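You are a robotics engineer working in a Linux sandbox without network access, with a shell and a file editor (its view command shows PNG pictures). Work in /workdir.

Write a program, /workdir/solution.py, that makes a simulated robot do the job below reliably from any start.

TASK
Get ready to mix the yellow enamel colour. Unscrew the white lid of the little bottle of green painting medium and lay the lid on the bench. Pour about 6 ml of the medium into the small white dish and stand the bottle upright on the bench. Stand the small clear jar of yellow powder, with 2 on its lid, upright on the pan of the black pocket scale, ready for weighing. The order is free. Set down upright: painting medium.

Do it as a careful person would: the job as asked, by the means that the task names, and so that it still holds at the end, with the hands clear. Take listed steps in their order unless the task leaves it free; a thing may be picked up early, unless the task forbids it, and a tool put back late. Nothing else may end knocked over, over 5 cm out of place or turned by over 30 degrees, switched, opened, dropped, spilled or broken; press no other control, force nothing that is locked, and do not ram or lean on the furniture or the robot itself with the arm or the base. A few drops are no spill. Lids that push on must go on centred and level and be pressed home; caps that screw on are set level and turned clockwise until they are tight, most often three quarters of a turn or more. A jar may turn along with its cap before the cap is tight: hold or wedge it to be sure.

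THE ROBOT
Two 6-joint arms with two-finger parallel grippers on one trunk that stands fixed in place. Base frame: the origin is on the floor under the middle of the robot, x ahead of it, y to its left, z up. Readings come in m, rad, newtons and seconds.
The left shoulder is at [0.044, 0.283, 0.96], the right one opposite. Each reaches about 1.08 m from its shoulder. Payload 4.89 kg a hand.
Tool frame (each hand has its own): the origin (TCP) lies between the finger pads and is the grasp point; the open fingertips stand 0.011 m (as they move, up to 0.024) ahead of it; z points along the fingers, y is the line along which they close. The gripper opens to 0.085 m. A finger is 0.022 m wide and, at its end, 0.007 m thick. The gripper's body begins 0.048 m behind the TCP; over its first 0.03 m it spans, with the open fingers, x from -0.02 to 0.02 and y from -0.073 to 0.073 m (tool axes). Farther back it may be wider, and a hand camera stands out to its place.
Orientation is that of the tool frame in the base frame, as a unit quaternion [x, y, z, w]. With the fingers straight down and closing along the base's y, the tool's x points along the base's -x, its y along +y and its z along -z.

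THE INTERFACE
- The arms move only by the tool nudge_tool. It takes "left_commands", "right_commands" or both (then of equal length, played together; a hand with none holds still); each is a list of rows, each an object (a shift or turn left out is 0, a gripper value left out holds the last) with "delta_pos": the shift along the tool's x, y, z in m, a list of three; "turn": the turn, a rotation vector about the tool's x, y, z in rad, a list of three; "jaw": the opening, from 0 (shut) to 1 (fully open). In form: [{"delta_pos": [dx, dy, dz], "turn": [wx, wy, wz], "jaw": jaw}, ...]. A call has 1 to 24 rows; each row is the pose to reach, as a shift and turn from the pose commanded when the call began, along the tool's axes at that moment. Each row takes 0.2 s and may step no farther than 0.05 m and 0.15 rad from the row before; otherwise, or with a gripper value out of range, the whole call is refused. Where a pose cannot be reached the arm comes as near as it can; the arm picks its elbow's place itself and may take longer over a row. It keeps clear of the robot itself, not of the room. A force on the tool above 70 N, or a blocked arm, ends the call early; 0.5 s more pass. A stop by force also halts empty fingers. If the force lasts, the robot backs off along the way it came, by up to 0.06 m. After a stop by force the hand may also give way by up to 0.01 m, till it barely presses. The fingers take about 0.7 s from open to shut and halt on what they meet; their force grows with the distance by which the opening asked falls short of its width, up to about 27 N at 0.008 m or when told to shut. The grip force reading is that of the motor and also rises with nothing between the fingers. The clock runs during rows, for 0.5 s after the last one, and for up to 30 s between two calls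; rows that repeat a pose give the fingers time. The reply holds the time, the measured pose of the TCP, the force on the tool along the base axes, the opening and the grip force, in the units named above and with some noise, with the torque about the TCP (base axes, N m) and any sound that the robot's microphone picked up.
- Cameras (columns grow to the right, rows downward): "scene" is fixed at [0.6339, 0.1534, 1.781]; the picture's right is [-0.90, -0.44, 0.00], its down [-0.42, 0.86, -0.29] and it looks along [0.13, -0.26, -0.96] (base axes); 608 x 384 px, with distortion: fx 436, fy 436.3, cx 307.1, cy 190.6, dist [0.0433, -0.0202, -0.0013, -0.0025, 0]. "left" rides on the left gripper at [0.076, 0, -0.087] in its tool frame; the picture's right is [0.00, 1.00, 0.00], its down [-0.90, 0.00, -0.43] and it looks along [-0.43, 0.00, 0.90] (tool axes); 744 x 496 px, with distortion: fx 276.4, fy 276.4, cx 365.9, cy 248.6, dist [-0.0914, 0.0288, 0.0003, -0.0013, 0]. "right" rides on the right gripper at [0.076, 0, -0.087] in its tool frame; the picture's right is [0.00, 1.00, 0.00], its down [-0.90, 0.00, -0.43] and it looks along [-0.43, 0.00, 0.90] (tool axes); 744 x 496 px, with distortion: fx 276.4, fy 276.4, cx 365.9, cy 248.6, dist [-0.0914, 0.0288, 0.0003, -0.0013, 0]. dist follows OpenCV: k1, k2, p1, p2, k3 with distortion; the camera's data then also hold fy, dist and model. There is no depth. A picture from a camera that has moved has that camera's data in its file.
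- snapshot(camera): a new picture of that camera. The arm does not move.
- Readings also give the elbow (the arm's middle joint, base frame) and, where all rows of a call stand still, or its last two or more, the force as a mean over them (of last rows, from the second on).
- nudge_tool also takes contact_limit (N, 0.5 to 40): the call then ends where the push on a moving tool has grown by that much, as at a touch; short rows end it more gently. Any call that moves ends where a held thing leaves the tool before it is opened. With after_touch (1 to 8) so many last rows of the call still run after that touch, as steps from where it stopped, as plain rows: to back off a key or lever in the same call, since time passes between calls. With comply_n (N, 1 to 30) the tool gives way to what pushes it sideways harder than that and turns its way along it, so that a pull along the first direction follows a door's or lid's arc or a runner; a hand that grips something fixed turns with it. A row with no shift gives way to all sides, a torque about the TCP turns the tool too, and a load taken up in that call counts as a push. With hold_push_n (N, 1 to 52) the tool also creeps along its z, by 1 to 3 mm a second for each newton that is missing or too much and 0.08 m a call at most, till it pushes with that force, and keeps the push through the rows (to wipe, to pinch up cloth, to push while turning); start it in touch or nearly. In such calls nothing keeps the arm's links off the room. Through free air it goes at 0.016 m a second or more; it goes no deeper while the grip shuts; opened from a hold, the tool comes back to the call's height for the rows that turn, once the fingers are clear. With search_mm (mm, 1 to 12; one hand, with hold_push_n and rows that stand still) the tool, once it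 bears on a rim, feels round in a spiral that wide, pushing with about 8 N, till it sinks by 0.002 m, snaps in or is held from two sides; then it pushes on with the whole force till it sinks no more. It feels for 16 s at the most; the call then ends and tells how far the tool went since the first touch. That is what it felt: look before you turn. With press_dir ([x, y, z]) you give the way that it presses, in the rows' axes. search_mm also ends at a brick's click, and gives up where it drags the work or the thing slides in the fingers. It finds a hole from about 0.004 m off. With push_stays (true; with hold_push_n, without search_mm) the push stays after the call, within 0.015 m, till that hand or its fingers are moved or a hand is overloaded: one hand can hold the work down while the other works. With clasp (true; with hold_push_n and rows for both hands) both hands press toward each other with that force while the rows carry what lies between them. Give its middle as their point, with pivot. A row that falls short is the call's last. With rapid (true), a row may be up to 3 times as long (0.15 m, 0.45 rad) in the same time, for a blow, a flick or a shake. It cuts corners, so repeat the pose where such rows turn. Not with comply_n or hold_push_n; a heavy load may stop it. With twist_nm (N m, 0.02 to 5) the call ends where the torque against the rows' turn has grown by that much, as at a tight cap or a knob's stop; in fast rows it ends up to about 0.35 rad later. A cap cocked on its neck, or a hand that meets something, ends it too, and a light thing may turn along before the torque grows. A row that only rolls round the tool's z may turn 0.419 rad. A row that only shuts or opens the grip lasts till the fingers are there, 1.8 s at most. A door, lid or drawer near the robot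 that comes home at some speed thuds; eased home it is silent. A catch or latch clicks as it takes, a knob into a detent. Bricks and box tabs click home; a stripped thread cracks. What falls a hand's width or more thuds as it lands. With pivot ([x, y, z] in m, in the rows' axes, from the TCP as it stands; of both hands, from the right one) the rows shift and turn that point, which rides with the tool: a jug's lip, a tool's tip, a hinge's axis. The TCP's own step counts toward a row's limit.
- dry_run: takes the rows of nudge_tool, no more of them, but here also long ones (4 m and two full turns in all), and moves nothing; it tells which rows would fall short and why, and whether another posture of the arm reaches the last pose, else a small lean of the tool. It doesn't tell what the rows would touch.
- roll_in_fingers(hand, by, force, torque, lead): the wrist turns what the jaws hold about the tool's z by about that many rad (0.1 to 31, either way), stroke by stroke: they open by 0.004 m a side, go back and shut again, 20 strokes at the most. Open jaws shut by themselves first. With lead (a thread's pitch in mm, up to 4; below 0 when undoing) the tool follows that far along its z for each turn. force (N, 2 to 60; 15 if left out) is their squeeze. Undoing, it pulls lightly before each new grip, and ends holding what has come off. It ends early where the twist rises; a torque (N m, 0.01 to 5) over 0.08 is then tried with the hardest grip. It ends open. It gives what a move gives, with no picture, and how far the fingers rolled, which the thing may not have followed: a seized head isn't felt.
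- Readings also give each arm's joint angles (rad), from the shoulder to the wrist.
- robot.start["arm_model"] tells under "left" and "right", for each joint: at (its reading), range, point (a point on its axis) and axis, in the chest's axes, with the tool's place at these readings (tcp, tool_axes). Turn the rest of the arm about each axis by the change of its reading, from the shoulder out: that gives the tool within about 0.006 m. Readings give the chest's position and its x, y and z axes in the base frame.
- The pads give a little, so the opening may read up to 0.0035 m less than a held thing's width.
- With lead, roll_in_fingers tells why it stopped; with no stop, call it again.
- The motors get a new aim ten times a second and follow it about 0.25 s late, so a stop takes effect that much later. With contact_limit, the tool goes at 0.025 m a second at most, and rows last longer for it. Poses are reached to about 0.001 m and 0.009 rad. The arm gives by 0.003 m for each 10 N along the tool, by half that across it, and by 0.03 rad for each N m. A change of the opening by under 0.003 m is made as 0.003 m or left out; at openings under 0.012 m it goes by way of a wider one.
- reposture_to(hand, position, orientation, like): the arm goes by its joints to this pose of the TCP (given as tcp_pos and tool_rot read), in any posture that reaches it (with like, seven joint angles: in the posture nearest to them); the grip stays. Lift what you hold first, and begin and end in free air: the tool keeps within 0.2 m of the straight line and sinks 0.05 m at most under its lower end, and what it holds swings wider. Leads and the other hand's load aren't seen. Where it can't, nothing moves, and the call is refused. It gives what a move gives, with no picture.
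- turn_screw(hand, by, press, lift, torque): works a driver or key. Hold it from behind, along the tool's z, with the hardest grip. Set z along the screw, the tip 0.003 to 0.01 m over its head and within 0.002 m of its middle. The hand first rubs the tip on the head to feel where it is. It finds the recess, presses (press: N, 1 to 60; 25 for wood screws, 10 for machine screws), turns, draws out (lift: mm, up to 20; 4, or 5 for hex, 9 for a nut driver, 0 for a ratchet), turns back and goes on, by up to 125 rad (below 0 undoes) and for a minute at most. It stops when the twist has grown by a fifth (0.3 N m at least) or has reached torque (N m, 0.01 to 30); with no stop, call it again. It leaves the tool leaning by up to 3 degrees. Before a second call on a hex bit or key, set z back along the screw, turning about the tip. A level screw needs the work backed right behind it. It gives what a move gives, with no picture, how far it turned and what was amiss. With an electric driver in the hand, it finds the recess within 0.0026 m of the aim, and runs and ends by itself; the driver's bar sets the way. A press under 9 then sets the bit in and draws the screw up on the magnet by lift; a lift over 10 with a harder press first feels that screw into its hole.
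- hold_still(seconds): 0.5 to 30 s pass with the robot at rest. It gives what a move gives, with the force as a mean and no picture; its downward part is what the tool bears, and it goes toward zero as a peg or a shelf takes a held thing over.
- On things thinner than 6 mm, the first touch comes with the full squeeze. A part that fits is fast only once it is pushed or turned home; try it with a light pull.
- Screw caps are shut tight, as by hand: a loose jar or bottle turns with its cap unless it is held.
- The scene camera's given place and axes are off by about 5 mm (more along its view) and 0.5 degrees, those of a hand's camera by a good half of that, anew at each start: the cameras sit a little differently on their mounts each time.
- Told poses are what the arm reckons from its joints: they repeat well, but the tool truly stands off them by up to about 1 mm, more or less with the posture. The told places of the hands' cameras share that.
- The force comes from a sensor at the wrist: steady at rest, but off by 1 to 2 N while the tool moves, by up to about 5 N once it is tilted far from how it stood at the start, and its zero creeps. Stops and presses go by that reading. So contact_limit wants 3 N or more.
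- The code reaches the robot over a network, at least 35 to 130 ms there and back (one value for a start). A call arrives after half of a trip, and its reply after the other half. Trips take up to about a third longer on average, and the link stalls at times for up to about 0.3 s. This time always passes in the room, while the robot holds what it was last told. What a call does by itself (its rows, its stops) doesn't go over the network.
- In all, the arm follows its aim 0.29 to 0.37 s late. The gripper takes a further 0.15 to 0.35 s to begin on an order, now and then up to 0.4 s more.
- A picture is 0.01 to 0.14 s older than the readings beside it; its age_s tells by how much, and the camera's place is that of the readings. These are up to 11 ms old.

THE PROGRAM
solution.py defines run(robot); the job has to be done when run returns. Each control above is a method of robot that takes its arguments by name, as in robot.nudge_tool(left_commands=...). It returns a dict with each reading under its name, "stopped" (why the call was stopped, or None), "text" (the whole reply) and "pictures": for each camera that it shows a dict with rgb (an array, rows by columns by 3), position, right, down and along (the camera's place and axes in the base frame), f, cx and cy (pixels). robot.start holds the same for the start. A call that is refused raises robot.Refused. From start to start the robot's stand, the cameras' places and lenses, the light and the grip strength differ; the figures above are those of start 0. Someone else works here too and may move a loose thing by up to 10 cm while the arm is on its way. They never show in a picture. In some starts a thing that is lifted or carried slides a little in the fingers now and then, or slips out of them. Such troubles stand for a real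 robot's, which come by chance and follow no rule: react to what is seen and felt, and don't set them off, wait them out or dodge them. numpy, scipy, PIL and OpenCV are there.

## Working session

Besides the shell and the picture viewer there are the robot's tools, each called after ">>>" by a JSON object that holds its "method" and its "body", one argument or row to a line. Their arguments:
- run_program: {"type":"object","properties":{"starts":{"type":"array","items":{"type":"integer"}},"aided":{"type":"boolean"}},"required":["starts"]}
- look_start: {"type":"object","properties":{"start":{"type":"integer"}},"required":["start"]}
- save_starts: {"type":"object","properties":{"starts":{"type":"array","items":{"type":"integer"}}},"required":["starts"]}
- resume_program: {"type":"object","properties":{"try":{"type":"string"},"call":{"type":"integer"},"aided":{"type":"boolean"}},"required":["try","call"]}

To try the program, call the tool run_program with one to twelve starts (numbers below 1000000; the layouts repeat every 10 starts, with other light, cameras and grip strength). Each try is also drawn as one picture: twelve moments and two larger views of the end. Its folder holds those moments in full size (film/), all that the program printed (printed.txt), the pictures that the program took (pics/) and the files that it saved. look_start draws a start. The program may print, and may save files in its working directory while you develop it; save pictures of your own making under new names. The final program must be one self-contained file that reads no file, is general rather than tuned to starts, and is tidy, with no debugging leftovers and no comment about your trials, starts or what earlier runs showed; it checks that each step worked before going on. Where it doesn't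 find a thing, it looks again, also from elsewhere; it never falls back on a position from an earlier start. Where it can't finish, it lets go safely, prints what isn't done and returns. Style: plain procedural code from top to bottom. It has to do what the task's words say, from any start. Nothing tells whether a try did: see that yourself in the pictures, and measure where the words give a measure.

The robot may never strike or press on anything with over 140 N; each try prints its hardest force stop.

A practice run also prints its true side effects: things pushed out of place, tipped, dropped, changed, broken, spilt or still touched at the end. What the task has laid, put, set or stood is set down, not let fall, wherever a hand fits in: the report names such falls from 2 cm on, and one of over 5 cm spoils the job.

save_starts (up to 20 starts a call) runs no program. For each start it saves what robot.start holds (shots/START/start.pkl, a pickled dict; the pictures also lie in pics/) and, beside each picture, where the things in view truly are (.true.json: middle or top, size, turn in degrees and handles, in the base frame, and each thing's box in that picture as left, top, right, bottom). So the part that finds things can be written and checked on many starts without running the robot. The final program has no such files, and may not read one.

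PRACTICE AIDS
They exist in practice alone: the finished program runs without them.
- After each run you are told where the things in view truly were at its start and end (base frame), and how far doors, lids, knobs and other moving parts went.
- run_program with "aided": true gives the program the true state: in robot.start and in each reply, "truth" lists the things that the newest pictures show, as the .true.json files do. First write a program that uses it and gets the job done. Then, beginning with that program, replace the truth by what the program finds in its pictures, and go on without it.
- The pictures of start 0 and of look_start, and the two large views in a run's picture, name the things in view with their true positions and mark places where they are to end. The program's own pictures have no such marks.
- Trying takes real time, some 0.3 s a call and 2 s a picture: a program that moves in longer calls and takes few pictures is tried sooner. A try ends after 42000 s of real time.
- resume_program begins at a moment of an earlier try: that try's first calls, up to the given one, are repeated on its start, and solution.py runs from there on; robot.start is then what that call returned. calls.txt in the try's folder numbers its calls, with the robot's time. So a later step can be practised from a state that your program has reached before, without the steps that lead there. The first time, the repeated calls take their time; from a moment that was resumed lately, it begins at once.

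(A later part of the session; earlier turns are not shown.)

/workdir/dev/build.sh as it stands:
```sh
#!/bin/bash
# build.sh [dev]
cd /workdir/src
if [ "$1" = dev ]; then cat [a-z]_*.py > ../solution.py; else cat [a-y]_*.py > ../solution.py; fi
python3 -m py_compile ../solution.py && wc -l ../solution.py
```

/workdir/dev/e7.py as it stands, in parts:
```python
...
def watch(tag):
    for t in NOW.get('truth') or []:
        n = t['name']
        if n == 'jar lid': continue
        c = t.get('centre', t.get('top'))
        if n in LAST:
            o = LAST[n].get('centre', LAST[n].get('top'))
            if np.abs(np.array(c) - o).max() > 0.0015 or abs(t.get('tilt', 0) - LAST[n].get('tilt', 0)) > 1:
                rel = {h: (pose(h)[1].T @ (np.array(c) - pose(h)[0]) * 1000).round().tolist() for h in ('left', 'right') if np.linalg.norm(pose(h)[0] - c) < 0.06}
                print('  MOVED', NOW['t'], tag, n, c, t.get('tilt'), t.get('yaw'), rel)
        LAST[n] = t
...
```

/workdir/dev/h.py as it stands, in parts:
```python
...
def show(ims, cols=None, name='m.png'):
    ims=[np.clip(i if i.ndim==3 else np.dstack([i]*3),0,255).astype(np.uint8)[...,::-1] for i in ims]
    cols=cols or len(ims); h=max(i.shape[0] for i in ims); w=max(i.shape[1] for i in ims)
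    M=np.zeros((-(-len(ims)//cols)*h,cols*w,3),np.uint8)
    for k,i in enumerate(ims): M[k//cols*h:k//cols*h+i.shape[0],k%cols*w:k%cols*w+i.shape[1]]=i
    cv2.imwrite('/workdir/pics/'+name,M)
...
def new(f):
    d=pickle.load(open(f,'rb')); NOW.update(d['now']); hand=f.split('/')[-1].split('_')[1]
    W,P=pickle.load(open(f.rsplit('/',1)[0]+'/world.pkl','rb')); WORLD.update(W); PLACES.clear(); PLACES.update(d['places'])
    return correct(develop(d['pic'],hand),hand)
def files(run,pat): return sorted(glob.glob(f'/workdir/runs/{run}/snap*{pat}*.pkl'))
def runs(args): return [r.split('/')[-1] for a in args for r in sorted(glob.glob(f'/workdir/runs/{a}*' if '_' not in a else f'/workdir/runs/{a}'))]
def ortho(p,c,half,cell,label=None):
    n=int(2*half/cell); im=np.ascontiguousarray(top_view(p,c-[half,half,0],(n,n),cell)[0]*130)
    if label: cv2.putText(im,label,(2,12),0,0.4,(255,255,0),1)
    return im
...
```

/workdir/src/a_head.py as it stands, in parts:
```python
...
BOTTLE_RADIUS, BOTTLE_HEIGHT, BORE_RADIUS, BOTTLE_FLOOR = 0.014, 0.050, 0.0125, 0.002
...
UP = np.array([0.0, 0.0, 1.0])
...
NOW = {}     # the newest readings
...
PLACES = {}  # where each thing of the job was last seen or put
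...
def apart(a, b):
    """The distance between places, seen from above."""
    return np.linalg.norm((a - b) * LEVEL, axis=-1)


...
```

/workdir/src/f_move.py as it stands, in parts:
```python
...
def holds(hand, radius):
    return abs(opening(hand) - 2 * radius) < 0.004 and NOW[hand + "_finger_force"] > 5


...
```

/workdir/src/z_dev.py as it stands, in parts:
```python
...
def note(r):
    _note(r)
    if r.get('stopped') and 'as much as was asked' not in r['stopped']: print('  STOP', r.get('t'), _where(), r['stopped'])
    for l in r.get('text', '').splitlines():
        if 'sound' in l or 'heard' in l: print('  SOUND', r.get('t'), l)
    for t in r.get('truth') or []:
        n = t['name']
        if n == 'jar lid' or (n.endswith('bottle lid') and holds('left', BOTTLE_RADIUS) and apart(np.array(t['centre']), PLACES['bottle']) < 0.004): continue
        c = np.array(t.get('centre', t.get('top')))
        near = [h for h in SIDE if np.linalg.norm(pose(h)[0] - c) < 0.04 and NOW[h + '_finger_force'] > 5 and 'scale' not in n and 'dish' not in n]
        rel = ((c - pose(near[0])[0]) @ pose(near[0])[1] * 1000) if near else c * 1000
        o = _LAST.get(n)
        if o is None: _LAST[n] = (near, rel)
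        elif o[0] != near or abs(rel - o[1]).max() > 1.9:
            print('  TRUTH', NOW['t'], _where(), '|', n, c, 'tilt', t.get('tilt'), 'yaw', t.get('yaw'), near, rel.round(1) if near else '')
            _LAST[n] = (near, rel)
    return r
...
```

View /workdir/pics/m.png

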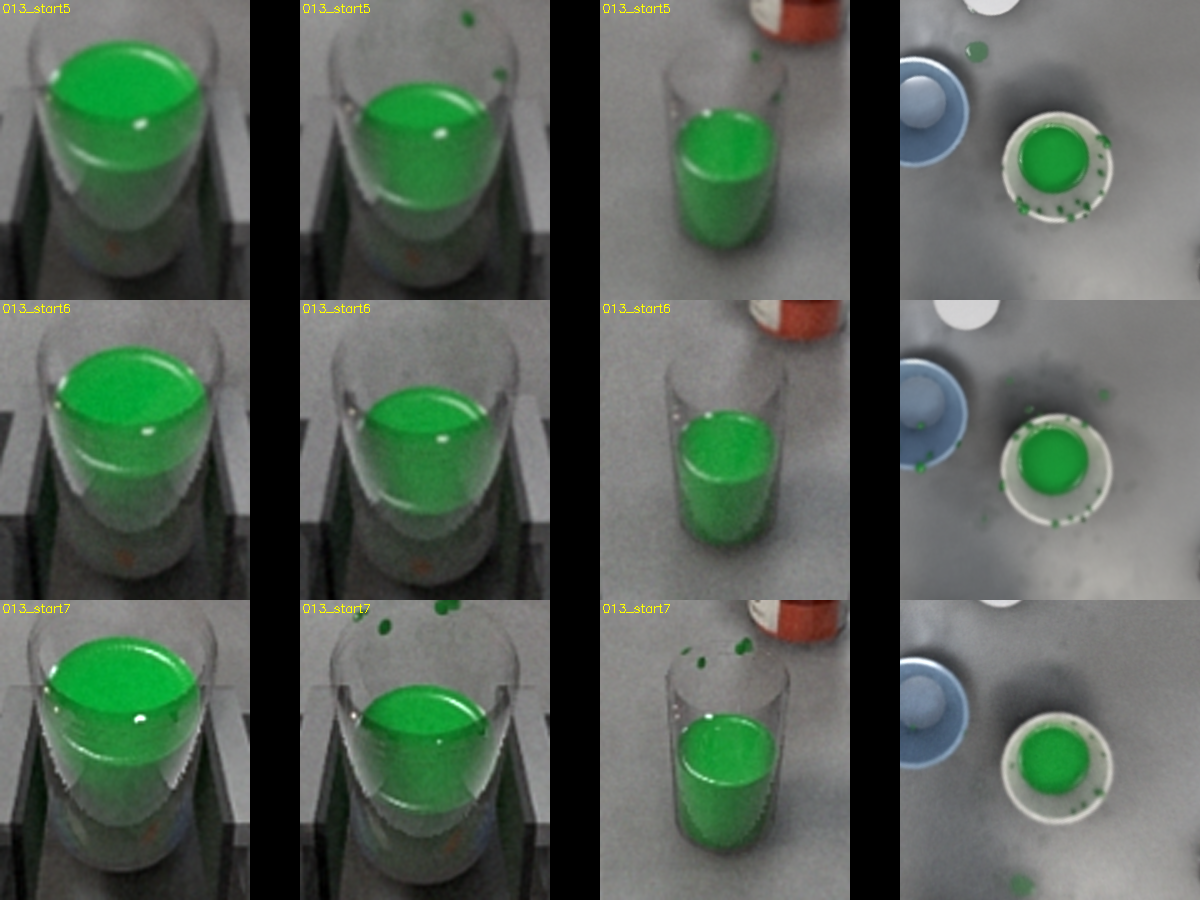

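View /workdir/pics/n.png

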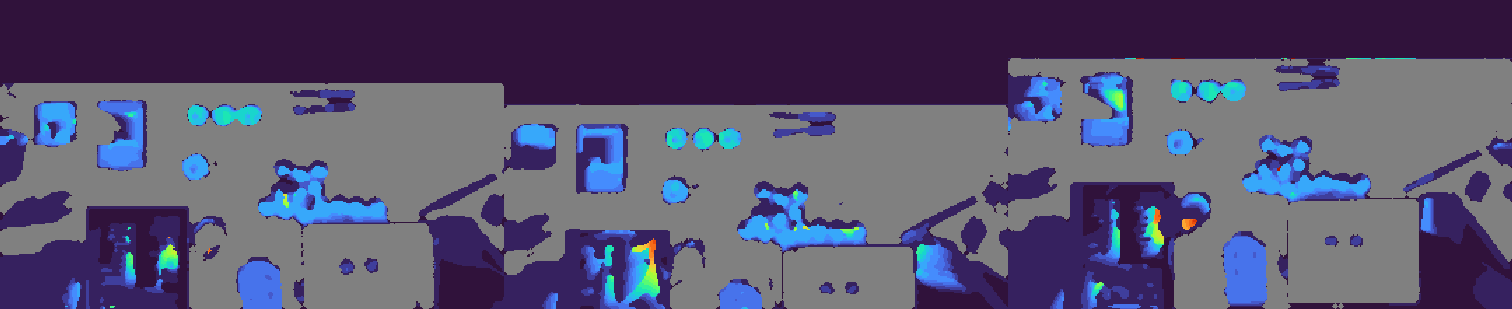

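```bash
cd /workdir/src; ls; python3 - <<'EOF'
s=open('z_dev.py').read()
s=s.replace("""        if n == 'jar lid': continue
""","""        if n == 'jar lid' or (n.endswith('bottle lid') and holds('left', BOTTLE_RADIUS) and apart(np.array(t['centre']), PLACES['bottle']) < 0.004): continue
""")
s=s.replace("and NOW[h + '_finger_force'] > 5]","and NOW[h + '_finger_force'] > 5 and 'scale' not in n and 'dish' not in n]")
open('z_dev.py','w').write(s)
EOF
/workdir/dev/build.sh dev
```

```text
a_head.py
b_cam.py
c_see.py
d_find.py
e_plan.py
f_move.py
g_task.py
z_dev.py
1006 ../solution.py
```

>>> {"method": "run_program", "body": {
  "starts": [8,9,10,11,12,13,14,15],
  "aided": true
}}

```text
start 8: the program ran to its end; ended at 296 s after 131 calls; force stops 0; side effects: none; picture: runs/014_start8/film.png
truly, at the start (base frame, m): painting medium bottle middle [0.7, 0.08, 0.825], turned -90.0 degrees; white mixing dish middle [0.8, -0.06, 0.81], turned -90.0 degrees; work bench top [0.88, 0.25, 0.8], turned -90.0 degrees; yellow powder jar middle [0.781, 0.217, 0.809], turned -90.0 degrees; scale pan top [0.685, -0.28, 0.819], turned -90.0 degrees; powder spoon middle [0.65, 0.151, 0.803], turned -86.0 degrees; mixing spatula middle [0.618, 0.147, 0.804], turned -92.0 degrees; jar lid middle [0.781, 0.217, 0.815], turned -90.0 degrees; painting medium bottle lid middle [0.7, 0.08, 0.846], turned -90.0 degrees; jar lid middle [0.781, 0.14, 0.815], turned -90.0 degrees; jar lid middle [0.861, 0.262, 0.815], turned -90.0 degrees; red powder jar middle [0.781, 0.14, 0.809], turned -90.0 degrees; sky blue paint pot lid middle [0.665, -0.122, 0.827], turned -90.0 degrees; jar lid middle [0.859, 0.224, 0.815], turned -90.0 degrees; cobalt blue powder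 jar middle [0.861, 0.262, 0.809], turned -90.0 degrees; jar lid middle [0.855, 0.186, 0.815], turned -90.0 degrees
truly, at the end (base frame, m): painting medium bottle middle [0.7, 0.081, 0.825], turned -85.0 degrees; white mixing dish middle [0.8, -0.06, 0.81], turned -90.0 degrees; work bench top [0.88, 0.25, 0.8], turned -90.0 degrees; yellow powder jar middle [0.684, -0.279, 0.828], turned -86.0 degrees; scale pan top [0.685, -0.28, 0.819], turned -90.0 degrees; distilled water bottle lid middle [0.645, -0.54, 0.93], turned -90.0 degrees; distilled water bottle middle [0.645, -0.54, 0.867], turned -90.0 degrees; timer dial middle [0.696, -0.431, 0.827], turned to 0.0 degrees (shut 0.0, open 300.0); firing timer middle [0.68, -0.42, 0.81], turned -90.0 degrees; jar lid middle [0.684, -0.279, 0.834], turned -86.0 degrees; timer start key middle [0.708, -0.396, 0.819], slid to -0.0 (shut 0.0, open 0.002); pocket scale middle [0.705, -0.28, 0.809], turned -90.0 degrees; mixing spatula middle [0.618, 0.147, 0.804], turned -92.0 degrees; powder spoon middle [0.65, 0.151, 0.803], turned -86.0 degrees; scale power key middle [0.751, -0.312, 0.815], slid to -0.0 (shut 0.0, open 0.002); sponge middle [0.75, -0.53, 0.816]
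truly, parts that move: scale tare key slides from 0 (shut) to 2 (open) mm: -0 at the start, -0 to -0 on the way, -0 at the end; scale power key slides from 0 (shut) to 2 (open) mm: -0 at the start, -0 to -0 on the way, -0 at the end; timer start key slides from 0 (shut) to 2 (open) mm: -0 at the start, -0 to -0 on the way, -0 at the end; timer dial turns from 0 (shut) to 300 (open) degrees: 0 at the start, 0 to 0 on the way, 0 at the end
w -168.0 [] 
237.9 #22 lid OK 0.90 [ 0.7195 -0.0983  0.799 ] 1 0.012
241.5 #24 dish OK 0.90 [ 0.799 -0.06   0.799] 1 0.012
  TRUTH 251.9 pour_dose>pour_once>carry_bottle | painting medium bottle [ 0.797 -0.02   0.908] tilt 0 yaw -85.0 ['left'] [-8.3 -0.1 14.4]
281.9 #26 dish OK 0.77 [ 0.7995 -0.06    0.799 ] 1 0.012
level 39.7 -> 24.7 tilt 64.3 poured 7.36 pool 5.45
  TRUTH 283.6 stand_bottle>release_bottle>set_opening | painting medium bottle [0.7   0.081 0.825] tilt 0 yaw -85.0 [] 
END 295.5 ..................................................................................................................................................................................................................................................................................................................................................................................................................................................................................................................................................................................................................................................................................................................................................................................................................................................................................................................................................................................................................................................................................................................................................................................................................................................................................................................................................................................................................................................................................................................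..............................................................................................................................................................................................................................................................................................................................................................................................................................................................................................................................................................

start 9: the program ran to its end; ended at 92 s after 52 calls; force stops 0; side effects: none; picture: runs/014_start9/film.png
truly, at the start (base frame, m): painting medium bottle middle [0.75, 0.03, 0.825], turned -90.0 degrees; white mixing dish middle [0.85, -0.11, 0.81], turned -90.0 degrees; work bench top [0.93, 0.2, 0.8], turned -90.0 degrees; yellow powder jar middle [0.831, 0.167, 0.809], turned -90.0 degrees; scale pan top [0.735, -0.33, 0.819], turned -90.0 degrees; mixing spatula middle [0.668, 0.097, 0.804], turned -92.0 degrees; sky blue paint pot lid middle [0.715, -0.172, 0.827], turned -90.0 degrees; powder spoon middle [0.7, 0.101, 0.803], turned -86.0 degrees; leaf green paint pot lid middle [0.715, -0.116, 0.827], turned -90.0 degrees; sky blue paint pot middle [0.715, -0.172, 0.815], turned -90.0 degrees; painting medium bottle lid middle [0.75, 0.03, 0.846], turned -90.0 degrees; leaf green paint pot middle [0.715, -0.116, 0.815], turned -90.0 degrees; red paint pot lid middle [0.715, -0.06, 0.827], turned -90.0 degrees; jar lid middle [0.831, 0.167, 0.815], turned -90.0 degrees; red paint pot middle [0.715, -0.06, 0.815], turned -90.0 degrees; jar lid middle [0.831, 0.09, 0.815], turned -90.0 degrees
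truly, at the end (base frame, m): painting medium bottle middle [0.75, 0.03, 0.825], turned -90.0 degrees; white mixing dish middle [0.85, -0.11, 0.81], turned -90.0 degrees; work bench top [0.93, 0.2, 0.8], turned -90.0 degrees; yellow powder jar middle [0.831, 0.167, 0.809], turned -90.0 degrees; scale pan top [0.735, -0.33, 0.819], turned -90.0 degrees; painting medium bottle lid middle [0.75, 0.03, 0.846], turned -90.0 degrees; red paint pot lid middle [0.715, -0.06, 0.827], turned -90.0 degrees; leaf green paint pot lid middle [0.715, -0.116, 0.827], turned -90.0 degrees; jar lid middle [0.828, 0.016, 0.815], turned -90.0 degrees; red paint pot middle [0.715, -0.06, 0.815], turned -90.0 degrees; pink powder jar middle [0.828, 0.016, 0.809], turned -90.0 degrees; jar lid middle [0.877, 0.009, 0.815], turned -90.0 degrees; leaf green paint pot middle [0.715, -0.116, 0.815], turned -90.0 degrees; jar lid middle [0.841, 0.052, 0.815], turned -90.0 degrees; tan powder jar middle [0.877, 0.009, 0.809], turned -90.0 degrees; jar lid middle [0.909, -0.019, 0.815], turned -90.0 degrees
truly, parts that move: scale tare key slides from 0 (shut) to 2 (open) mm: -0 at the start, -0 to -0 on the way, -0 at the end; scale power key slides from 0 (shut) to 2 (open) mm: -0 at the start, -0 to -0 on the way, -0 at the end; timer start key slides from 0 (shut) to 2 (open) mm: -0 at the start, -0 to -0 on the way, -0 at the end; timer dial turns from 0 (shut) to 300 (open) degrees: 0 at the start, 0 to 0 on the way, 0 at the end
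       ~~~~~~^^^^^^^^^^^^^^^^^^^^^^^^^^^^
  File "solution.py", line 639, in follow
    if note(robot.nudge_tool(**{hand + "_commands": rows}, **options))["stopped"]:
            ~~~~~~~~~~~~~~~~^^^^^^^^^^^^^^^^^^^^^^^^^^^^^^^^^^^^^^^^^
           ~~~~~~~~~~~~^^
Refused: row 1 steps farther than a row can; nothing moved

END 92.0 ................................................................................................................................................................................................................................................................................................................................................................................................................................................................................................................................................................................................................................................................................................................................................................................................................................................................................................................................................................................................................................................................................................................................................................................................................................................................................................................................................................................................................................................................................................................................................................................................................................................................................................................................................................................................................................................................................................................................................................................................................................................................................

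start 10: the program ran to its end; ended at 288 s after 127 calls; force stops 0; side effects: none; picture: runs/014_start10/film.png
truly, at the start (base frame, m): painting medium bottle middle [0.75, 0.03, 0.825], turned -90.0 degrees; white mixing dish middle [0.85, -0.11, 0.81], turned -90.0 degrees; work bench top [0.93, 0.2, 0.8], turned -90.0 degrees; yellow powder jar middle [0.831, 0.167, 0.809], turned -90.0 degrees; scale pan top [0.735, -0.33, 0.819], turned -90.0 degrees; sky blue paint pot lid middle [0.715, -0.172, 0.827], turned -90.0 degrees; pocket scale middle [0.755, -0.33, 0.809], turned -90.0 degrees; sky blue paint pot middle [0.715, -0.172, 0.815], turned -90.0 degrees; distilled water bottle lid middle [0.695, -0.59, 0.93], turned -90.0 degrees; leaf green paint pot lid middle [0.715, -0.116, 0.827], turned -90.0 degrees; scale tare key middle [0.801, -0.298, 0.815], slid to -0.0 (shut 0.0, open 0.002); timer start key middle [0.758, -0.446, 0.819], slid to -0.0 (shut 0.0, open 0.002); scale power key middle [0.801, -0.362, 0.815], slid to -0.0 (shut 0.0, open 0.002); timer dial middle [0.746, -0.481, 0.827], turned to 0.0 degrees (shut 0.0, open 300.0); leaf green paint pot middle [0.715, -0.116, 0.815], turned -90.0 degrees; firing timer middle [0.73, -0.47, 0.81], turned -90.0 degrees
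truly, at the end (base frame, m): painting medium bottle middle [0.75, 0.03, 0.825], turned -90.0 degrees; white mixing dish middle [0.85, -0.11, 0.81], turned -90.0 degrees; work bench top [0.93, 0.2, 0.8], turned -90.0 degrees; yellow powder jar middle [0.733, -0.33, 0.828], turned -104.0 degrees; scale pan top [0.735, -0.33, 0.819], turned -90.0 degrees; distilled water bottle lid middle [0.695, -0.59, 0.93], turned -90.0 degrees; jar lid middle [0.733, -0.33, 0.834], turned -104.0 degrees; distilled water bottle middle [0.695, -0.59, 0.867], turned -90.0 degrees; firing timer middle [0.73, -0.47, 0.81], turned -90.0 degrees; timer dial middle [0.746, -0.481, 0.827], turned to 0.0 degrees (shut 0.0, open 300.0); timer start key middle [0.758, -0.446, 0.819], slid to -0.0 (shut 0.0, open 0.002); pocket scale middle [0.755, -0.33, 0.809], turned -90.0 degrees; sky blue paint pot lid middle [0.715, -0.172, 0.827], turned -90.0 degrees; scale power key middle [0.801, -0.362, 0.815], slid to -0.0 (shut 0.0, open 0.002); sky blue paint pot middle [0.715, -0.172, 0.815], turned -90.0 degrees
truly, parts that move: scale tare key slides from 0 (shut) to 2 (open) mm: -0 at the start, -0 to -0 on the way, -0 at the end; timer start key slides from 0 (shut) to 2 (open) mm: -0 at the start, -0 to -0 on the way, -0 at the end; scale power key slides from 0 (shut) to 2 (open) mm: -0 at the start, -0 to -0 on the way, -0 at the end; timer dial turns from 0 (shut) to 300 (open) degrees: 0 at the start, 0 to 0 on the way, 0 at the end
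t'] [-0.4  0.2 16. ]
  TRUTH 229.0 open_bottle>put_from_above>set_opening | painting medium bottle lid [ 0.761 -0.145  0.805] tilt 0 yaw -164.0 [] 
231.2 #21 lid OK 0.89 [ 0.7592 -0.1445  0.7993] 1 0.012
234.8 #23 dish OK 0.90 [ 0.849  -0.11    0.7993] 1 0.012
274.8 #25 dish OK 0.68 [ 0.849  -0.1105  0.7993] 1 0.012
level 40.6 -> 29.7 tilt 63.4 poured 5.35 pool 4.17
  TRUTH 276.3 stand_bottle>release_bottle>set_opening | painting medium bottle [0.75  0.03  0.825] tilt 0 yaw -90.0 [] 
END 288.5 .............................................................................................................................................................................................................................................................................................................................................................................................................................................................................................................................................................................................................................................................................................................................................................................................................................................................................................................................................................................................................................................................................................................................................................................................................................................................................................................................................................................................................................................................................................................................................................................................................................................................................................................................................................................................................................................................................................................................................................................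...................................................................................................

start 11: the program ran to its end; ended at 269 s after 117 calls; force stops 0; side effects: none; picture: runs/014_start11/film.png
truly, at the start (base frame, m): painting medium bottle middle [0.65, 0.03, 0.825], turned -90.0 degrees; white mixing dish middle [0.75, -0.11, 0.81], turned -90.0 degrees; work bench top [0.83, 0.2, 0.8], turned -90.0 degrees; yellow powder jar middle [0.731, 0.167, 0.809], turned -90.0 degrees; scale pan top [0.635, -0.33, 0.819], turned -90.0 degrees; mixing spatula middle [0.568, 0.098, 0.804], turned -92.0 degrees; powder spoon middle [0.6, 0.101, 0.803], turned -86.0 degrees; painting medium bottle lid middle [0.65, 0.03, 0.846], turned -90.0 degrees; sky blue paint pot lid middle [0.615, -0.172, 0.827], turned -90.0 degrees; jar lid middle [0.731, 0.167, 0.815], turned -90.0 degrees; leaf green paint pot lid middle [0.615, -0.116, 0.827], turned -90.0 degrees; jar lid middle [0.731, 0.09, 0.815], turned -90.0 degrees; sky blue paint pot middle [0.615, -0.172, 0.815], turned -90.0 degrees; red paint pot lid middle [0.615, -0.06, 0.827], turned -90.0 degrees; leaf green paint pot middle [0.615, -0.116, 0.815], turned -90.0 degrees; red powder jar middle [0.731, 0.09, 0.809], turned -90.0 degrees
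truly, at the end (base frame, m): painting medium bottle middle [0.651, 0.03, 0.825], turned -90.0 degrees; white mixing dish middle [0.75, -0.11, 0.81], turned -90.0 degrees; work bench top [0.83, 0.2, 0.8], turned -90.0 degrees; yellow powder jar middle [0.631, -0.33, 0.828], turned -94.0 degrees; scale pan top [0.635, -0.33, 0.819], turned -90.0 degrees; distilled water bottle lid middle [0.595, -0.59, 0.93], turned -90.0 degrees; jar lid middle [0.631, -0.33, 0.834], turned -94.0 degrees; distilled water bottle middle [0.595, -0.59, 0.867], turned -90.0 degrees; timer dial middle [0.646, -0.481, 0.827], turned to 0.0 degrees (shut 0.0, open 300.0); firing timer middle [0.63, -0.47, 0.81], turned -90.0 degrees; timer start key middle [0.658, -0.446, 0.819], slid to -0.0 (shut 0.0, open 0.002); pocket scale middle [0.655, -0.33, 0.809], turned -90.0 degrees; scale power key middle [0.701, -0.362, 0.815], slid to -0.0 (shut 0.0, open 0.002); scale tare key middle [0.701, -0.298, 0.815], slid to -0.0 (shut 0.0, open 0.002); sky blue paint pot lid middle [0.615, -0.172, 0.827], turned -90.0 degrees; clear flux jar lid middle [0.74, 0.515, 0.839], turned -90.0 degrees
truly, parts that move: scale tare key slides from 0 (shut) to 2 (open) mm: -0 at the start, -0 to -0 on the way, -0 at the end; scale power key slides from 0 (shut) to 2 (open) mm: -0 at the start, -0 to -0 on the way, -0 at the end; timer start key slides from 0 (shut) to 2 (open) mm: -0 at the start, -0 to -0 on the way, -0 at the end; timer dial turns from 0 (shut) to 300 (open) degrees: 0 at the start, 0 to 0 on the way, 0 at the end
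t'] [-0.3  0.2 16.6]
  TRUTH 209.5 open_bottle>put_from_above>set_opening | painting medium bottle lid [ 0.663 -0.136  0.805] tilt 0 yaw -165.0 [] 
211.9 #19 lid OK 0.89 [ 0.6626 -0.1353  0.8001] 1 0.012
215.8 #21 dish OK 0.90 [ 0.7495 -0.1095  0.8001] 1 0.012
255.4 #23 dish OK 0.75 [ 0.75   -0.1095  0.8001] 1 0.012
level 39.9 -> 27.8 tilt 64.1 poured 5.94 pool 4.95
  TRUTH 257.2 stand_bottle>release_bottle>set_opening | painting medium bottle [0.651 0.03  0.825] tilt 0 yaw -90.0 [] 
END 269.2 .............................................................................................................................................................................................................................................................................................................................................................................................................................................................................................................................................................................................................................................................................................................................................................................................................................................................................................................................................................................................................................................................................................................................................................................................................................................................................................................................................................................................................................................................................................................................................................................................................................................................................................................................................................................................................................................................................................................................................................................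...................................................................................................

start 12: the program ran to its end; ended at 287 s after 128 calls; force stops 0; side effects: none; picture: runs/014_start12/film.png
truly, at the start (base frame, m): painting medium bottle middle [0.7, 0.08, 0.825], turned -90.0 degrees; white mixing dish middle [0.8, -0.06, 0.81], turned -90.0 degrees; work bench top [0.88, 0.25, 0.8], turned -90.0 degrees; yellow powder jar middle [0.781, 0.217, 0.809], turned -90.0 degrees; scale pan top [0.685, -0.28, 0.819], turned -90.0 degrees; sky blue paint pot lid middle [0.665, -0.122, 0.827], turned -90.0 degrees; leaf green paint pot lid middle [0.665, -0.066, 0.827], turned -90.0 degrees; sky blue paint pot middle [0.665, -0.122, 0.815], turned -90.0 degrees; mixing spatula middle [0.618, 0.148, 0.804], turned -92.0 degrees; leaf green paint pot middle [0.665, -0.066, 0.815], turned -90.0 degrees; red paint pot lid middle [0.665, -0.01, 0.827], turned -90.0 degrees; pocket scale middle [0.705, -0.28, 0.809], turned -90.0 degrees; powder spoon middle [0.65, 0.151, 0.803], turned -86.0 degrees; scale tare key middle [0.751, -0.248, 0.815], slid to -0.0 (shut 0.0, open 0.002); red paint pot middle [0.665, -0.01, 0.815], turned -90.0 degrees; painting medium bottle lid middle [0.7, 0.08, 0.846], turned -90.0 degrees
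truly, at the end (base frame, m): painting medium bottle middle [0.7, 0.081, 0.825], turned -90.0 degrees; white mixing dish middle [0.8, -0.06, 0.81], turned -90.0 degrees; work bench top [0.88, 0.25, 0.8], turned -90.0 degrees; yellow powder jar middle [0.682, -0.279, 0.828], turned -75.0 degrees; scale pan top [0.685, -0.28, 0.819], turned -90.0 degrees; distilled water bottle lid middle [0.645, -0.54, 0.93], turned -90.0 degrees; distilled water bottle middle [0.645, -0.54, 0.867], turned -90.0 degrees; timer dial middle [0.696, -0.431, 0.827], turned to 0.0 degrees (shut 0.0, open 300.0); firing timer middle [0.68, -0.42, 0.81], turned -90.0 degrees; jar lid middle [0.682, -0.279, 0.834], turned -75.0 degrees; timer start key middle [0.708, -0.396, 0.819], slid to -0.0 (shut 0.0, open 0.002); pocket scale middle [0.705, -0.28, 0.809], turned -90.0 degrees; mixing spatula middle [0.618, 0.148, 0.804], turned -92.0 degrees; powder spoon middle [0.65, 0.151, 0.803], turned -86.0 degrees; scale power key middle [0.751, -0.312, 0.815], slid to -0.0 (shut 0.0, open 0.002); sponge middle [0.75, -0.53, 0.816]
truly, parts that move: scale tare key slides from 0 (shut) to 2 (open) mm: -0 at the start, -0 to -0 on the way, -0 at the end; scale power key slides from 0 (shut) to 2 (open) mm: -0 at the start, -0 to -0 on the way, -0 at the end; timer start key slides from 0 (shut) to 2 (open) mm: -0 at the start, -0 to -0 on the way, -0 at the end; timer dial turns from 0 (shut) to 300 (open) degrees: 0 at the start, 0 to 0 on the way, 0 at the end
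t'] [-1.1  0.1 16.2]
  TRUTH 225.6 open_bottle>put_from_above>set_opening | painting medium bottle lid [ 0.717 -0.088  0.805] tilt 0 yaw -163.0 [] 
227.9 #21 lid OK 0.90 [ 0.7171 -0.0886  0.7998] 1 0.012
231.5 #23 dish OK 0.91 [ 0.8005 -0.0605  0.7998] 1 0.012
273.1 #25 dish OK 0.79 [ 0.8005 -0.0605  0.7998] 1 0.012
level 38.7 -> 25.6 tilt 65.2 poured 6.43 pool 6.66
  TRUTH 274.8 stand_bottle>release_bottle>set_opening | painting medium bottle [0.7   0.081 0.825] tilt 0 yaw -90.0 [] 
END 287.1 .............................................................................................................................................................................................................................................................................................................................................................................................................................................................................................................................................................................................................................................................................................................................................................................................................................................................................................................................................................................................................................................................................................................................................................................................................................................................................................................................................................................................................................................................................................................................................................................................................................................................................................................................................................................................................................................................................................................................................................................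...................................................................................................

start 13: the program ran to its end; ended at 291 s after 132 calls; force stops 0; side effects: none; picture: runs/014_start13/film.png
truly, at the start (base frame, m): painting medium bottle middle [0.75, 0.03, 0.825], turned -90.0 degrees; white mixing dish middle [0.85, -0.11, 0.81], turned -90.0 degrees; work bench top [0.93, 0.2, 0.8], turned -90.0 degrees; yellow powder jar middle [0.831, 0.167, 0.809], turned -90.0 degrees; scale pan top [0.735, -0.33, 0.819], turned -90.0 degrees; mixing spatula middle [0.668, 0.097, 0.804], turned -92.0 degrees; powder spoon middle [0.7, 0.101, 0.803], turned -86.0 degrees; sky blue paint pot lid middle [0.715, -0.172, 0.827], turned -90.0 degrees; leaf green paint pot lid middle [0.715, -0.116, 0.827], turned -90.0 degrees; sky blue paint pot middle [0.715, -0.172, 0.815], turned -90.0 degrees; leaf green paint pot middle [0.715, -0.116, 0.815], turned -90.0 degrees; jar lid middle [0.831, 0.167, 0.815], turned -90.0 degrees; red paint pot lid middle [0.715, -0.06, 0.827], turned -90.0 degrees; clear flux jar lid middle [0.84, 0.515, 0.839], turned -90.0 degrees; painting medium bottle lid middle [0.75, 0.03, 0.846], turned -90.0 degrees; red paint pot middle [0.715, -0.06, 0.815], turned -90.0 degrees
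truly, at the end (base frame, m): painting medium bottle middle [0.752, 0.036, 0.825], turned -85.0 degrees; white mixing dish middle [0.85, -0.11, 0.81], turned -90.0 degrees; work bench top [0.93, 0.2, 0.8], turned -90.0 degrees; yellow powder jar middle [0.733, -0.33, 0.828], turned -96.0 degrees; scale pan top [0.735, -0.33, 0.819], turned -90.0 degrees; distilled water bottle lid middle [0.695, -0.59, 0.93], turned -90.0 degrees; jar lid middle [0.733, -0.33, 0.834], turned -96.0 degrees; distilled water bottle middle [0.695, -0.59, 0.867], turned -90.0 degrees; firing timer middle [0.73, -0.47, 0.81], turned -90.0 degrees; timer dial middle [0.746, -0.481, 0.827], turned to 0.0 degrees (shut 0.0, open 300.0); timer start key middle [0.758, -0.446, 0.819], slid to -0.0 (shut 0.0, open 0.002); pocket scale middle [0.755, -0.33, 0.809], turned -90.0 degrees; sky blue paint pot lid middle [0.715, -0.172, 0.827], turned -90.0 degrees; scale power key middle [0.801, -0.362, 0.815], slid to -0.0 (shut 0.0, open 0.002); sky blue paint pot middle [0.715, -0.172, 0.815], turned -90.0 degrees
truly, parts that move: scale tare key slides from 0 (shut) to 2 (open) mm: -0 at the start, -0 to -0 on the way, -0 at the end; scale power key slides from 0 (shut) to 2 (open) mm: -0 at the start, -0 to -0 on the way, -0 at the end; timer start key slides from 0 (shut) to 2 (open) mm: -0 at the start, -0 to -0 on the way, -0 at the end; timer dial turns from 0 (shut) to 300 (open) degrees: 0 at the start, 0 to 0 on the way, 0 at the end
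  TRUTH 259.6 pour_dose>pour_once | painting medium bottle [ 0.861 -0.087  0.852] tilt 2 yaw -87.0 ['left'] [-1.2  0.6 13.1]
  TRUTH 264.5 pour_dose>pour_once>carry_bottle | painting medium bottle [0.752 0.036 0.853] tilt 1 yaw -85.0 ['left'] [-3.1 -0.  10.9]
276.9 #27 dish OK 0.79 [ 0.8505 -0.1095  0.8006] 1 0.012
level 40.7 -> 18.6 tilt 63.3 poured 10.85 pool 6.48
  TRUTH 278.6 stand_bottle>release_bottle>set_opening | painting medium bottle [0.752 0.036 0.825] tilt 0 yaw -85.0 [] 
END 290.5 .............................................................................................................................................................................................................................................................................................................................................................................................................................................................................................................................................................................................................................................................................................................................................................................................................................................................................................................................................................................................................................................................................................................................................................................................................................................................................................................................................................................................................................................................................................................................................................................................................................................................................................................................................................................................................................................................................................................................................................................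...................................................................................................

start 14: the program ran to its end; ended at 262 s after 119 calls; force stops 0; side effects: none; picture: runs/014_start14/film.png
truly, at the start (base frame, m): painting medium bottle middle [0.65, 0.03, 0.825], turned -90.0 degrees; white mixing dish middle [0.75, -0.11, 0.81], turned -90.0 degrees; work bench top [0.83, 0.2, 0.8], turned -90.0 degrees; yellow powder jar middle [0.731, 0.167, 0.809], turned -90.0 degrees; scale pan top [0.635, -0.33, 0.819], turned -90.0 degrees; sky blue paint pot lid middle [0.615, -0.172, 0.827], turned -90.0 degrees; scale tare key middle [0.701, -0.298, 0.815], slid to -0.0 (shut 0.0, open 0.002); pocket scale middle [0.655, -0.33, 0.809], turned -90.0 degrees; sky blue paint pot middle [0.615, -0.172, 0.815], turned -90.0 degrees; scale power key middle [0.701, -0.362, 0.815], slid to -0.0 (shut 0.0, open 0.002); leaf green paint pot lid middle [0.615, -0.116, 0.827], turned -90.0 degrees; blue mixing dish middle [0.725, -0.175, 0.81], turned -90.0 degrees; leaf green paint pot middle [0.615, -0.116, 0.815], turned -90.0 degrees; timer start key middle [0.658, -0.446, 0.819], slid to -0.0 (shut 0.0, open 0.002); red paint pot lid middle [0.615, -0.06, 0.827], turned -90.0 degrees; red paint pot middle [0.615, -0.06, 0.815], turned -90.0 degrees
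truly, at the end (base frame, m): painting medium bottle middle [0.65, 0.03, 0.825], turned -90.0 degrees; white mixing dish middle [0.75, -0.11, 0.81], turned -90.0 degrees; work bench top [0.83, 0.2, 0.8], turned -90.0 degrees; yellow powder jar middle [0.638, -0.332, 0.828], turned -89.0 degrees; scale pan top [0.635, -0.33, 0.819], turned -90.0 degrees; distilled water bottle lid middle [0.595, -0.59, 0.93], turned -90.0 degrees; jar lid middle [0.638, -0.332, 0.834], turned -89.0 degrees; distilled water bottle middle [0.595, -0.59, 0.867], turned -90.0 degrees; timer dial middle [0.646, -0.481, 0.827], turned to 0.0 degrees (shut 0.0, open 300.0); firing timer middle [0.63, -0.47, 0.81], turned -90.0 degrees; timer start key middle [0.658, -0.446, 0.819], slid to -0.0 (shut 0.0, open 0.002); pocket scale middle [0.655, -0.33, 0.809], turned -90.0 degrees; scale power key middle [0.701, -0.362, 0.815], slid to -0.0 (shut 0.0, open 0.002); sky blue paint pot lid middle [0.615, -0.172, 0.827], turned -90.0 degrees; scale tare key middle [0.701, -0.298, 0.815], slid to -0.0 (shut 0.0, open 0.002); sky blue paint pot middle [0.615, -0.172, 0.815], turned -90.0 degrees
truly, parts that move: scale tare key slides from 0 (shut) to 2 (open) mm: -0 at the start, -0 to -0 on the way, -0 at the end; scale power key slides from 0 (shut) to 2 (open) mm: -0 at the start, -0 to -0 on the way, -0 at the end; timer start key slides from 0 (shut) to 2 (open) mm: -0 at the start, -0 to -0 on the way, -0 at the end; timer dial turns from 0 (shut) to 300 (open) degrees: 0 at the start, 0 to 0 on the way, 0 at the end
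t'] [ 1.1  0.3 16.8]
  TRUTH 202.5 open_bottle>put_from_above>set_opening | painting medium bottle lid [ 0.661 -0.135  0.805] tilt 0 yaw -163.0 [] 
204.7 #20 lid OK 0.89 [ 0.6613 -0.1362  0.8002] 1 0.012
208.2 #22 dish OK 0.90 [ 0.751  -0.111   0.8002] 1 0.012
248.4 #24 dish OK 0.77 [ 0.751  -0.1115  0.8002] 1 0.012
level 40.8 -> 28.9 tilt 63.2 poured 5.84 pool 4.02
  TRUTH 250.0 stand_bottle>release_bottle>set_opening | painting medium bottle [0.65  0.03  0.825] tilt 0 yaw -90.0 [] 
END 261.7 .............................................................................................................................................................................................................................................................................................................................................................................................................................................................................................................................................................................................................................................................................................................................................................................................................................................................................................................................................................................................................................................................................................................................................................................................................................................................................................................................................................................................................................................................................................................................................................................................................................................................................................................................................................................................................................................................................................................................................................................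...................................................................................................

start 15: the program ran to its end; ended at 281 s after 126 calls; force stops 0; side effects: none; picture: runs/014_start15/film.png
truly, at the start (base frame, m): painting medium bottle middle [0.7, 0.08, 0.825], turned -90.0 degrees; white mixing dish middle [0.8, -0.06, 0.81], turned -90.0 degrees; work bench top [0.88, 0.25, 0.8], turned -90.0 degrees; yellow powder jar middle [0.781, 0.217, 0.809], turned -90.0 degrees; scale pan top [0.685, -0.28, 0.819], turned -90.0 degrees; sky blue paint pot lid middle [0.665, -0.122, 0.827], turned -90.0 degrees; sky blue paint pot middle [0.665, -0.122, 0.815], turned -90.0 degrees; leaf green paint pot lid middle [0.665, -0.066, 0.827], turned -90.0 degrees; pocket scale middle [0.705, -0.28, 0.809], turned -90.0 degrees; leaf green paint pot middle [0.665, -0.066, 0.815], turned -90.0 degrees; scale tare key middle [0.751, -0.248, 0.815], slid to -0.0 (shut 0.0, open 0.002); red paint pot lid middle [0.665, -0.01, 0.827], turned -90.0 degrees; scale power key middle [0.751, -0.312, 0.815], slid to -0.0 (shut 0.0, open 0.002); timer start key middle [0.708, -0.396, 0.819], slid to -0.0 (shut 0.0, open 0.002); mixing spatula middle [0.618, 0.147, 0.804], turned -92.0 degrees; firing timer middle [0.68, -0.42, 0.81], turned -90.0 degrees
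truly, at the end (base frame, m): painting medium bottle middle [0.699, 0.079, 0.825], turned -90.0 degrees; white mixing dish middle [0.8, -0.06, 0.81], turned -90.0 degrees; work bench top [0.88, 0.25, 0.8], turned -90.0 degrees; yellow powder jar middle [0.684, -0.28, 0.828], turned -90.0 degrees; scale pan top [0.685, -0.28, 0.819], turned -90.0 degrees; distilled water bottle lid middle [0.645, -0.54, 0.93], turned -90.0 degrees; distilled water bottle middle [0.645, -0.54, 0.867], turned -90.0 degrees; timer dial middle [0.696, -0.431, 0.827], turned to 0.0 degrees (shut 0.0, open 300.0); firing timer middle [0.68, -0.42, 0.81], turned -90.0 degrees; jar lid middle [0.684, -0.28, 0.834], turned -90.0 degrees; timer start key middle [0.708, -0.396, 0.819], slid to -0.0 (shut 0.0, open 0.002); pocket scale middle [0.705, -0.28, 0.809], turned -90.0 degrees; mixing spatula middle [0.618, 0.147, 0.804], turned -92.0 degrees; powder spoon middle [0.65, 0.151, 0.803], turned -86.0 degrees; scale power key middle [0.751, -0.312, 0.815], slid to -0.0 (shut 0.0, open 0.002); sponge middle [0.75, -0.53, 0.816]
truly, parts that move: scale tare key slides from 0 (shut) to 2 (open) mm: -0 at the start, -0 to -0 on the way, -0 at the end; scale power key slides from 0 (shut) to 2 (open) mm: -0 at the start, -0 to -0 on the way, -0 at the end; timer start key slides from 0 (shut) to 2 (open) mm: -0 at the start, -0 to -0 on the way, -0 at the end; timer dial turns from 0 (shut) to 300 (open) degrees: 0 at the start, 0 to 0 on the way, 0 at the end
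t'] [-1.1 -0.7 15.6]
  TRUTH 224.1 open_bottle>put_from_above>set_opening | painting medium bottle lid [ 0.718 -0.1    0.805] tilt 0 yaw -164.0 [] 
226.4 #21 lid OK 0.90 [ 0.7169 -0.1002  0.7993] 1 0.012
229.9 #23 dish OK 0.91 [ 0.799  -0.0605  0.7993] 1 0.012
267.4 #25 dish OK 0.84 [ 0.799  -0.0605  0.7993] 1 0.012
level 39.6 -> 27.8 tilt 64.4 poured 5.79 pool 5.96
  TRUTH 268.8 stand_bottle>release_bottle>set_opening | painting medium bottle [0.699 0.079 0.825] tilt 0 yaw -90.0 [] 
END 281.1 .............................................................................................................................................................................................................................................................................................................................................................................................................................................................................................................................................................................................................................................................................................................................................................................................................................................................................................................................................................................................................................................................................................................................................................................................................................................................................................................................................................................................................................................................................................................................................................................................................................................................................................................................................................................................................................................................................................................................................................................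...................................................................................................
```

```bash
cd /workdir/runs; cut -c1-200 014_start9/printed.txt | head -20; tail -8 014_start9/calls.txt | cut -c1-250; grep -h "TRUTH\|STOP\|SOUND" 014_start13/printed.txt 014_start8/printed.txt | cut -c1-190 | sed 's/painting medium //'; cd ../dev; cat > v2.py <<'EOF'
from h import *
ims=[]
for r in runs(sys.argv[1:]):
    fs=files(r,'right_pourdose')
    if not fs: continue
    p=new(fs[-1]); ims.append(ortho(p,PLACES['dish']+0.01*UP,0.06,0.0004,r))
show(ims,5)
EOF
python3 v2.py 014
```

```text
47.5 #11 pan OK 0.61 [ 0.732 -0.328  0.802] 12 0.5
47.5 #11 jar OK 0.36 [0.8285 0.164  0.802 ] 12 0.5
47.5 #11 bottle NO 0.55 [0.7495 0.0285 0.802 ] 12 0.5
47.5 #11 dish OK 0.75 [ 0.849  -0.1105  0.802 ] 12 0.5
.radians(lean)))
    ~~~~~~^^^^^^^^^^^^^^^^^^^^^^^^^^^^^^^^^^^^^^^^^^^^^^^^^^^^^^^^^^^^^^^^^^^^^^^^^^^^^^^^^^^^^^^^^^
  File "solution.py", line 655, in travel
    if not follow(robot, hand, path(corners)):
           ~~~~~~^^^^^^^^^^^^^^^^^^^^^^^^^^^^
  File "solution.py", line 639, in follow
    if note(robot.nudge_tool(**{hand + "_commands": rows}, **options))["stopped"]:
            ~~~~~~~~~~~~~~~~^^^^^^^^^^^^^^^^^^^^^^^^^^^^^^^^^^^^^^^^^
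           ~~~~~~~~~~~~^^
Refused: row 1 steps farther than a row can; nothing moved

END 92.0 ...............................................................................................................................................................................................
44 83.6 s snapshot
45 86.1 s nudge_tool
46 86.1 s snapshot
47 89.3 s nudge_tool
48 89.3 s snapshot
49 90.8 s nudge_tool
50 90.8 s snapshot
51 92.0 s nudge_tool
  TRUTH 75.3 jar_onto_pan>take_from_above>set_opening | yellow powder jar [0.831 0.167 0.809] tilt 0 yaw -90.0 ['left'] [-1.2 -0.6 18.1]
  TRUTH 86.4 jar_onto_pan>put_from_above>set_opening | yellow powder jar [ 0.808 -0.036  0.809] tilt 0 yaw -81.0 [] 
  TRUTH 109.3 jar_onto_pan>take_from_above>set_opening | yellow powder jar [ 0.808 -0.036  0.809] tilt 0 yaw -81.0 ['right'] [-3.2  0.2 17.9]
  TRUTH 119.9 jar_onto_pan>put_from_above>set_opening | yellow powder jar [ 0.733 -0.33   0.828] tilt 0 yaw -96.0 [] 
  TRUTH 148.7 open_bottle>take_bottle>set_opening | bottle [0.75  0.03  0.825] tilt 0 yaw -90.0 ['left'] [ 4.6 -0.  13.7]
  TRUTH 218.3 open_bottle>move | bottle lid [0.748 0.001 0.871] tilt 0 yaw -49.0 ['right'] [ 1.3 -0.4 15.7]
  TRUTH 231.0 open_bottle>put_from_above>set_opening | bottle lid [ 0.77  -0.154  0.805] tilt 0 yaw -163.0 [] 
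  TRUTH 247.1 pour_dose>pour_once>carry_bottle | bottle [ 0.861 -0.089  0.866] tilt 1 yaw -87.0 ['left'] [ 1.6  0.3 14. ]
  TRUTH 259.6 pour_dose>pour_once | bottle [ 0.861 -0.087  0.852] tilt 2 yaw -87.0 ['left'] [-1.2  0.6 13.1]
  TRUTH 264.5 pour_dose>pour_once>carry_bottle | bottle [0.752 0.036 0.853] tilt 1 yaw -85.0 ['left'] [-3.1 -0.  10.9]
  TRUTH 278.6 stand_bottle>release_bottle>set_opening | bottle [0.752 0.036 0.825] tilt 0 yaw -85.0 [] 
  TRUTH 77.2 jar_onto_pan>take_from_above>set_opening | yellow powder jar [0.781 0.217 0.809] tilt 0 yaw -90.0 ['left'] [-3.6 -0.7 16.8]
  TRUTH 89.9 jar_onto_pan>put_from_above>set_opening | yellow powder jar [ 0.785 -0.003  0.809] tilt 0 yaw -115.0 [] 
  TRUTH 112.7 jar_onto_pan>take_from_above>set_opening | yellow powder jar [ 0.785 -0.004  0.809] tilt 0 yaw -115.0 ['right'] [-5.5 -0.1 16.9]
  TRUTH 122.9 jar_onto_pan>put_from_above>set_opening | yellow powder jar [ 0.684 -0.279  0.828] tilt 0 yaw -86.0 [] 
  TRUTH 151.3 open_bottle>take_bottle>set_opening | bottle [0.699 0.08  0.825] tilt 0 yaw -90.0 ['left'] [ 5.1  0.6 11. ]
  TRUTH 169.4 open_bottle>unscrew>set_opening | bottle [0.7   0.079 0.825] tilt 0 yaw -90.0 ['left', 'right'] [ 5.4 -0.  11.5]
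  TRUTH 173.3 open_bottle>unscrew>set_opening | bottle [0.7   0.08  0.825] tilt 0 yaw -90.0 ['left'] [ 5.1  0.  10.7]
  TRUTH 177.4 open_bottle>unscrew>set_opening | bottle [0.7   0.08  0.825] tilt 0 yaw -90.0 ['left', 'right'] [ 5.1  0.1 10.7]
  TRUTH 180.0 open_bottle>unscrew>move | bottle [0.7   0.08  0.825] tilt 0 yaw -90.0 ['left'] [ 5.1  0.  10.7]
  TRUTH 193.0 open_bottle>unscrew>set_opening | bottle [0.7   0.08  0.825] tilt 0 yaw -90.0 ['left', 'right'] [ 5.1  0.1 10.7]
  TRUTH 196.4 open_bottle>unscrew>move | bottle [0.7   0.08  0.825] tilt 0 yaw -90.0 ['left'] [ 4.8 -0.1 10.8]
  TRUTH 198.2 open_bottle>unscrew>move | bottle [0.7   0.08  0.827] tilt 0 yaw -90.0 ['left', 'right'] [ 5.3  0.3 11.1]
  TRUTH 200.4 open_bottle>unscrew>set_opening | bottle [0.7   0.079 0.827] tilt 0 yaw -90.0 ['left'] [ 5.7  0.1 11.8]
  TRUTH 204.5 open_bottle>unscrew>set_opening | bottle [0.7   0.079 0.827] tilt 0 yaw -90.0 ['left', 'right'] [ 5.7  0.1 11.8]
  TRUTH 209.1 open_bottle>unscrew>move | bottle [0.7   0.079 0.828] tilt 0 yaw -90.0 ['left'] [ 5.1  0.3 12. ]
  TRUTH 214.3 open_bottle>unscrew>set_opening | bottle [0.7   0.079 0.828] tilt 0 yaw -90.0 ['left', 'right'] [ 5.5  0.2 11.7]
  TRUTH 220.8 open_bottle>unscrew>move | bottle [0.7   0.079 0.828] tilt 0 yaw -90.0 ['left'] [ 5.5  0.1 11.7]
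  TRUTH 222.9 open_bottle>move | bottle lid [0.696 0.049 0.871] tilt 0 yaw -51.0 ['right'] [-0.5  0.2 14.7]
  TRUTH 235.5 open_bottle>put_from_above>set_opening | bottle lid [ 0.721 -0.099  0.805] tilt 0 yaw -168.0 [] 
  TRUTH 251.9 pour_dose>pour_once>carry_bottle | bottle [ 0.797 -0.02   0.908] tilt 0 yaw -85.0 ['left'] [-8.3 -0.1 14.4]
  TRUTH 283.6 stand_bottle>release_bottle>set_opening | bottle [0.7   0.081 0.825] tilt 0 yaw -85.0 [] 
```

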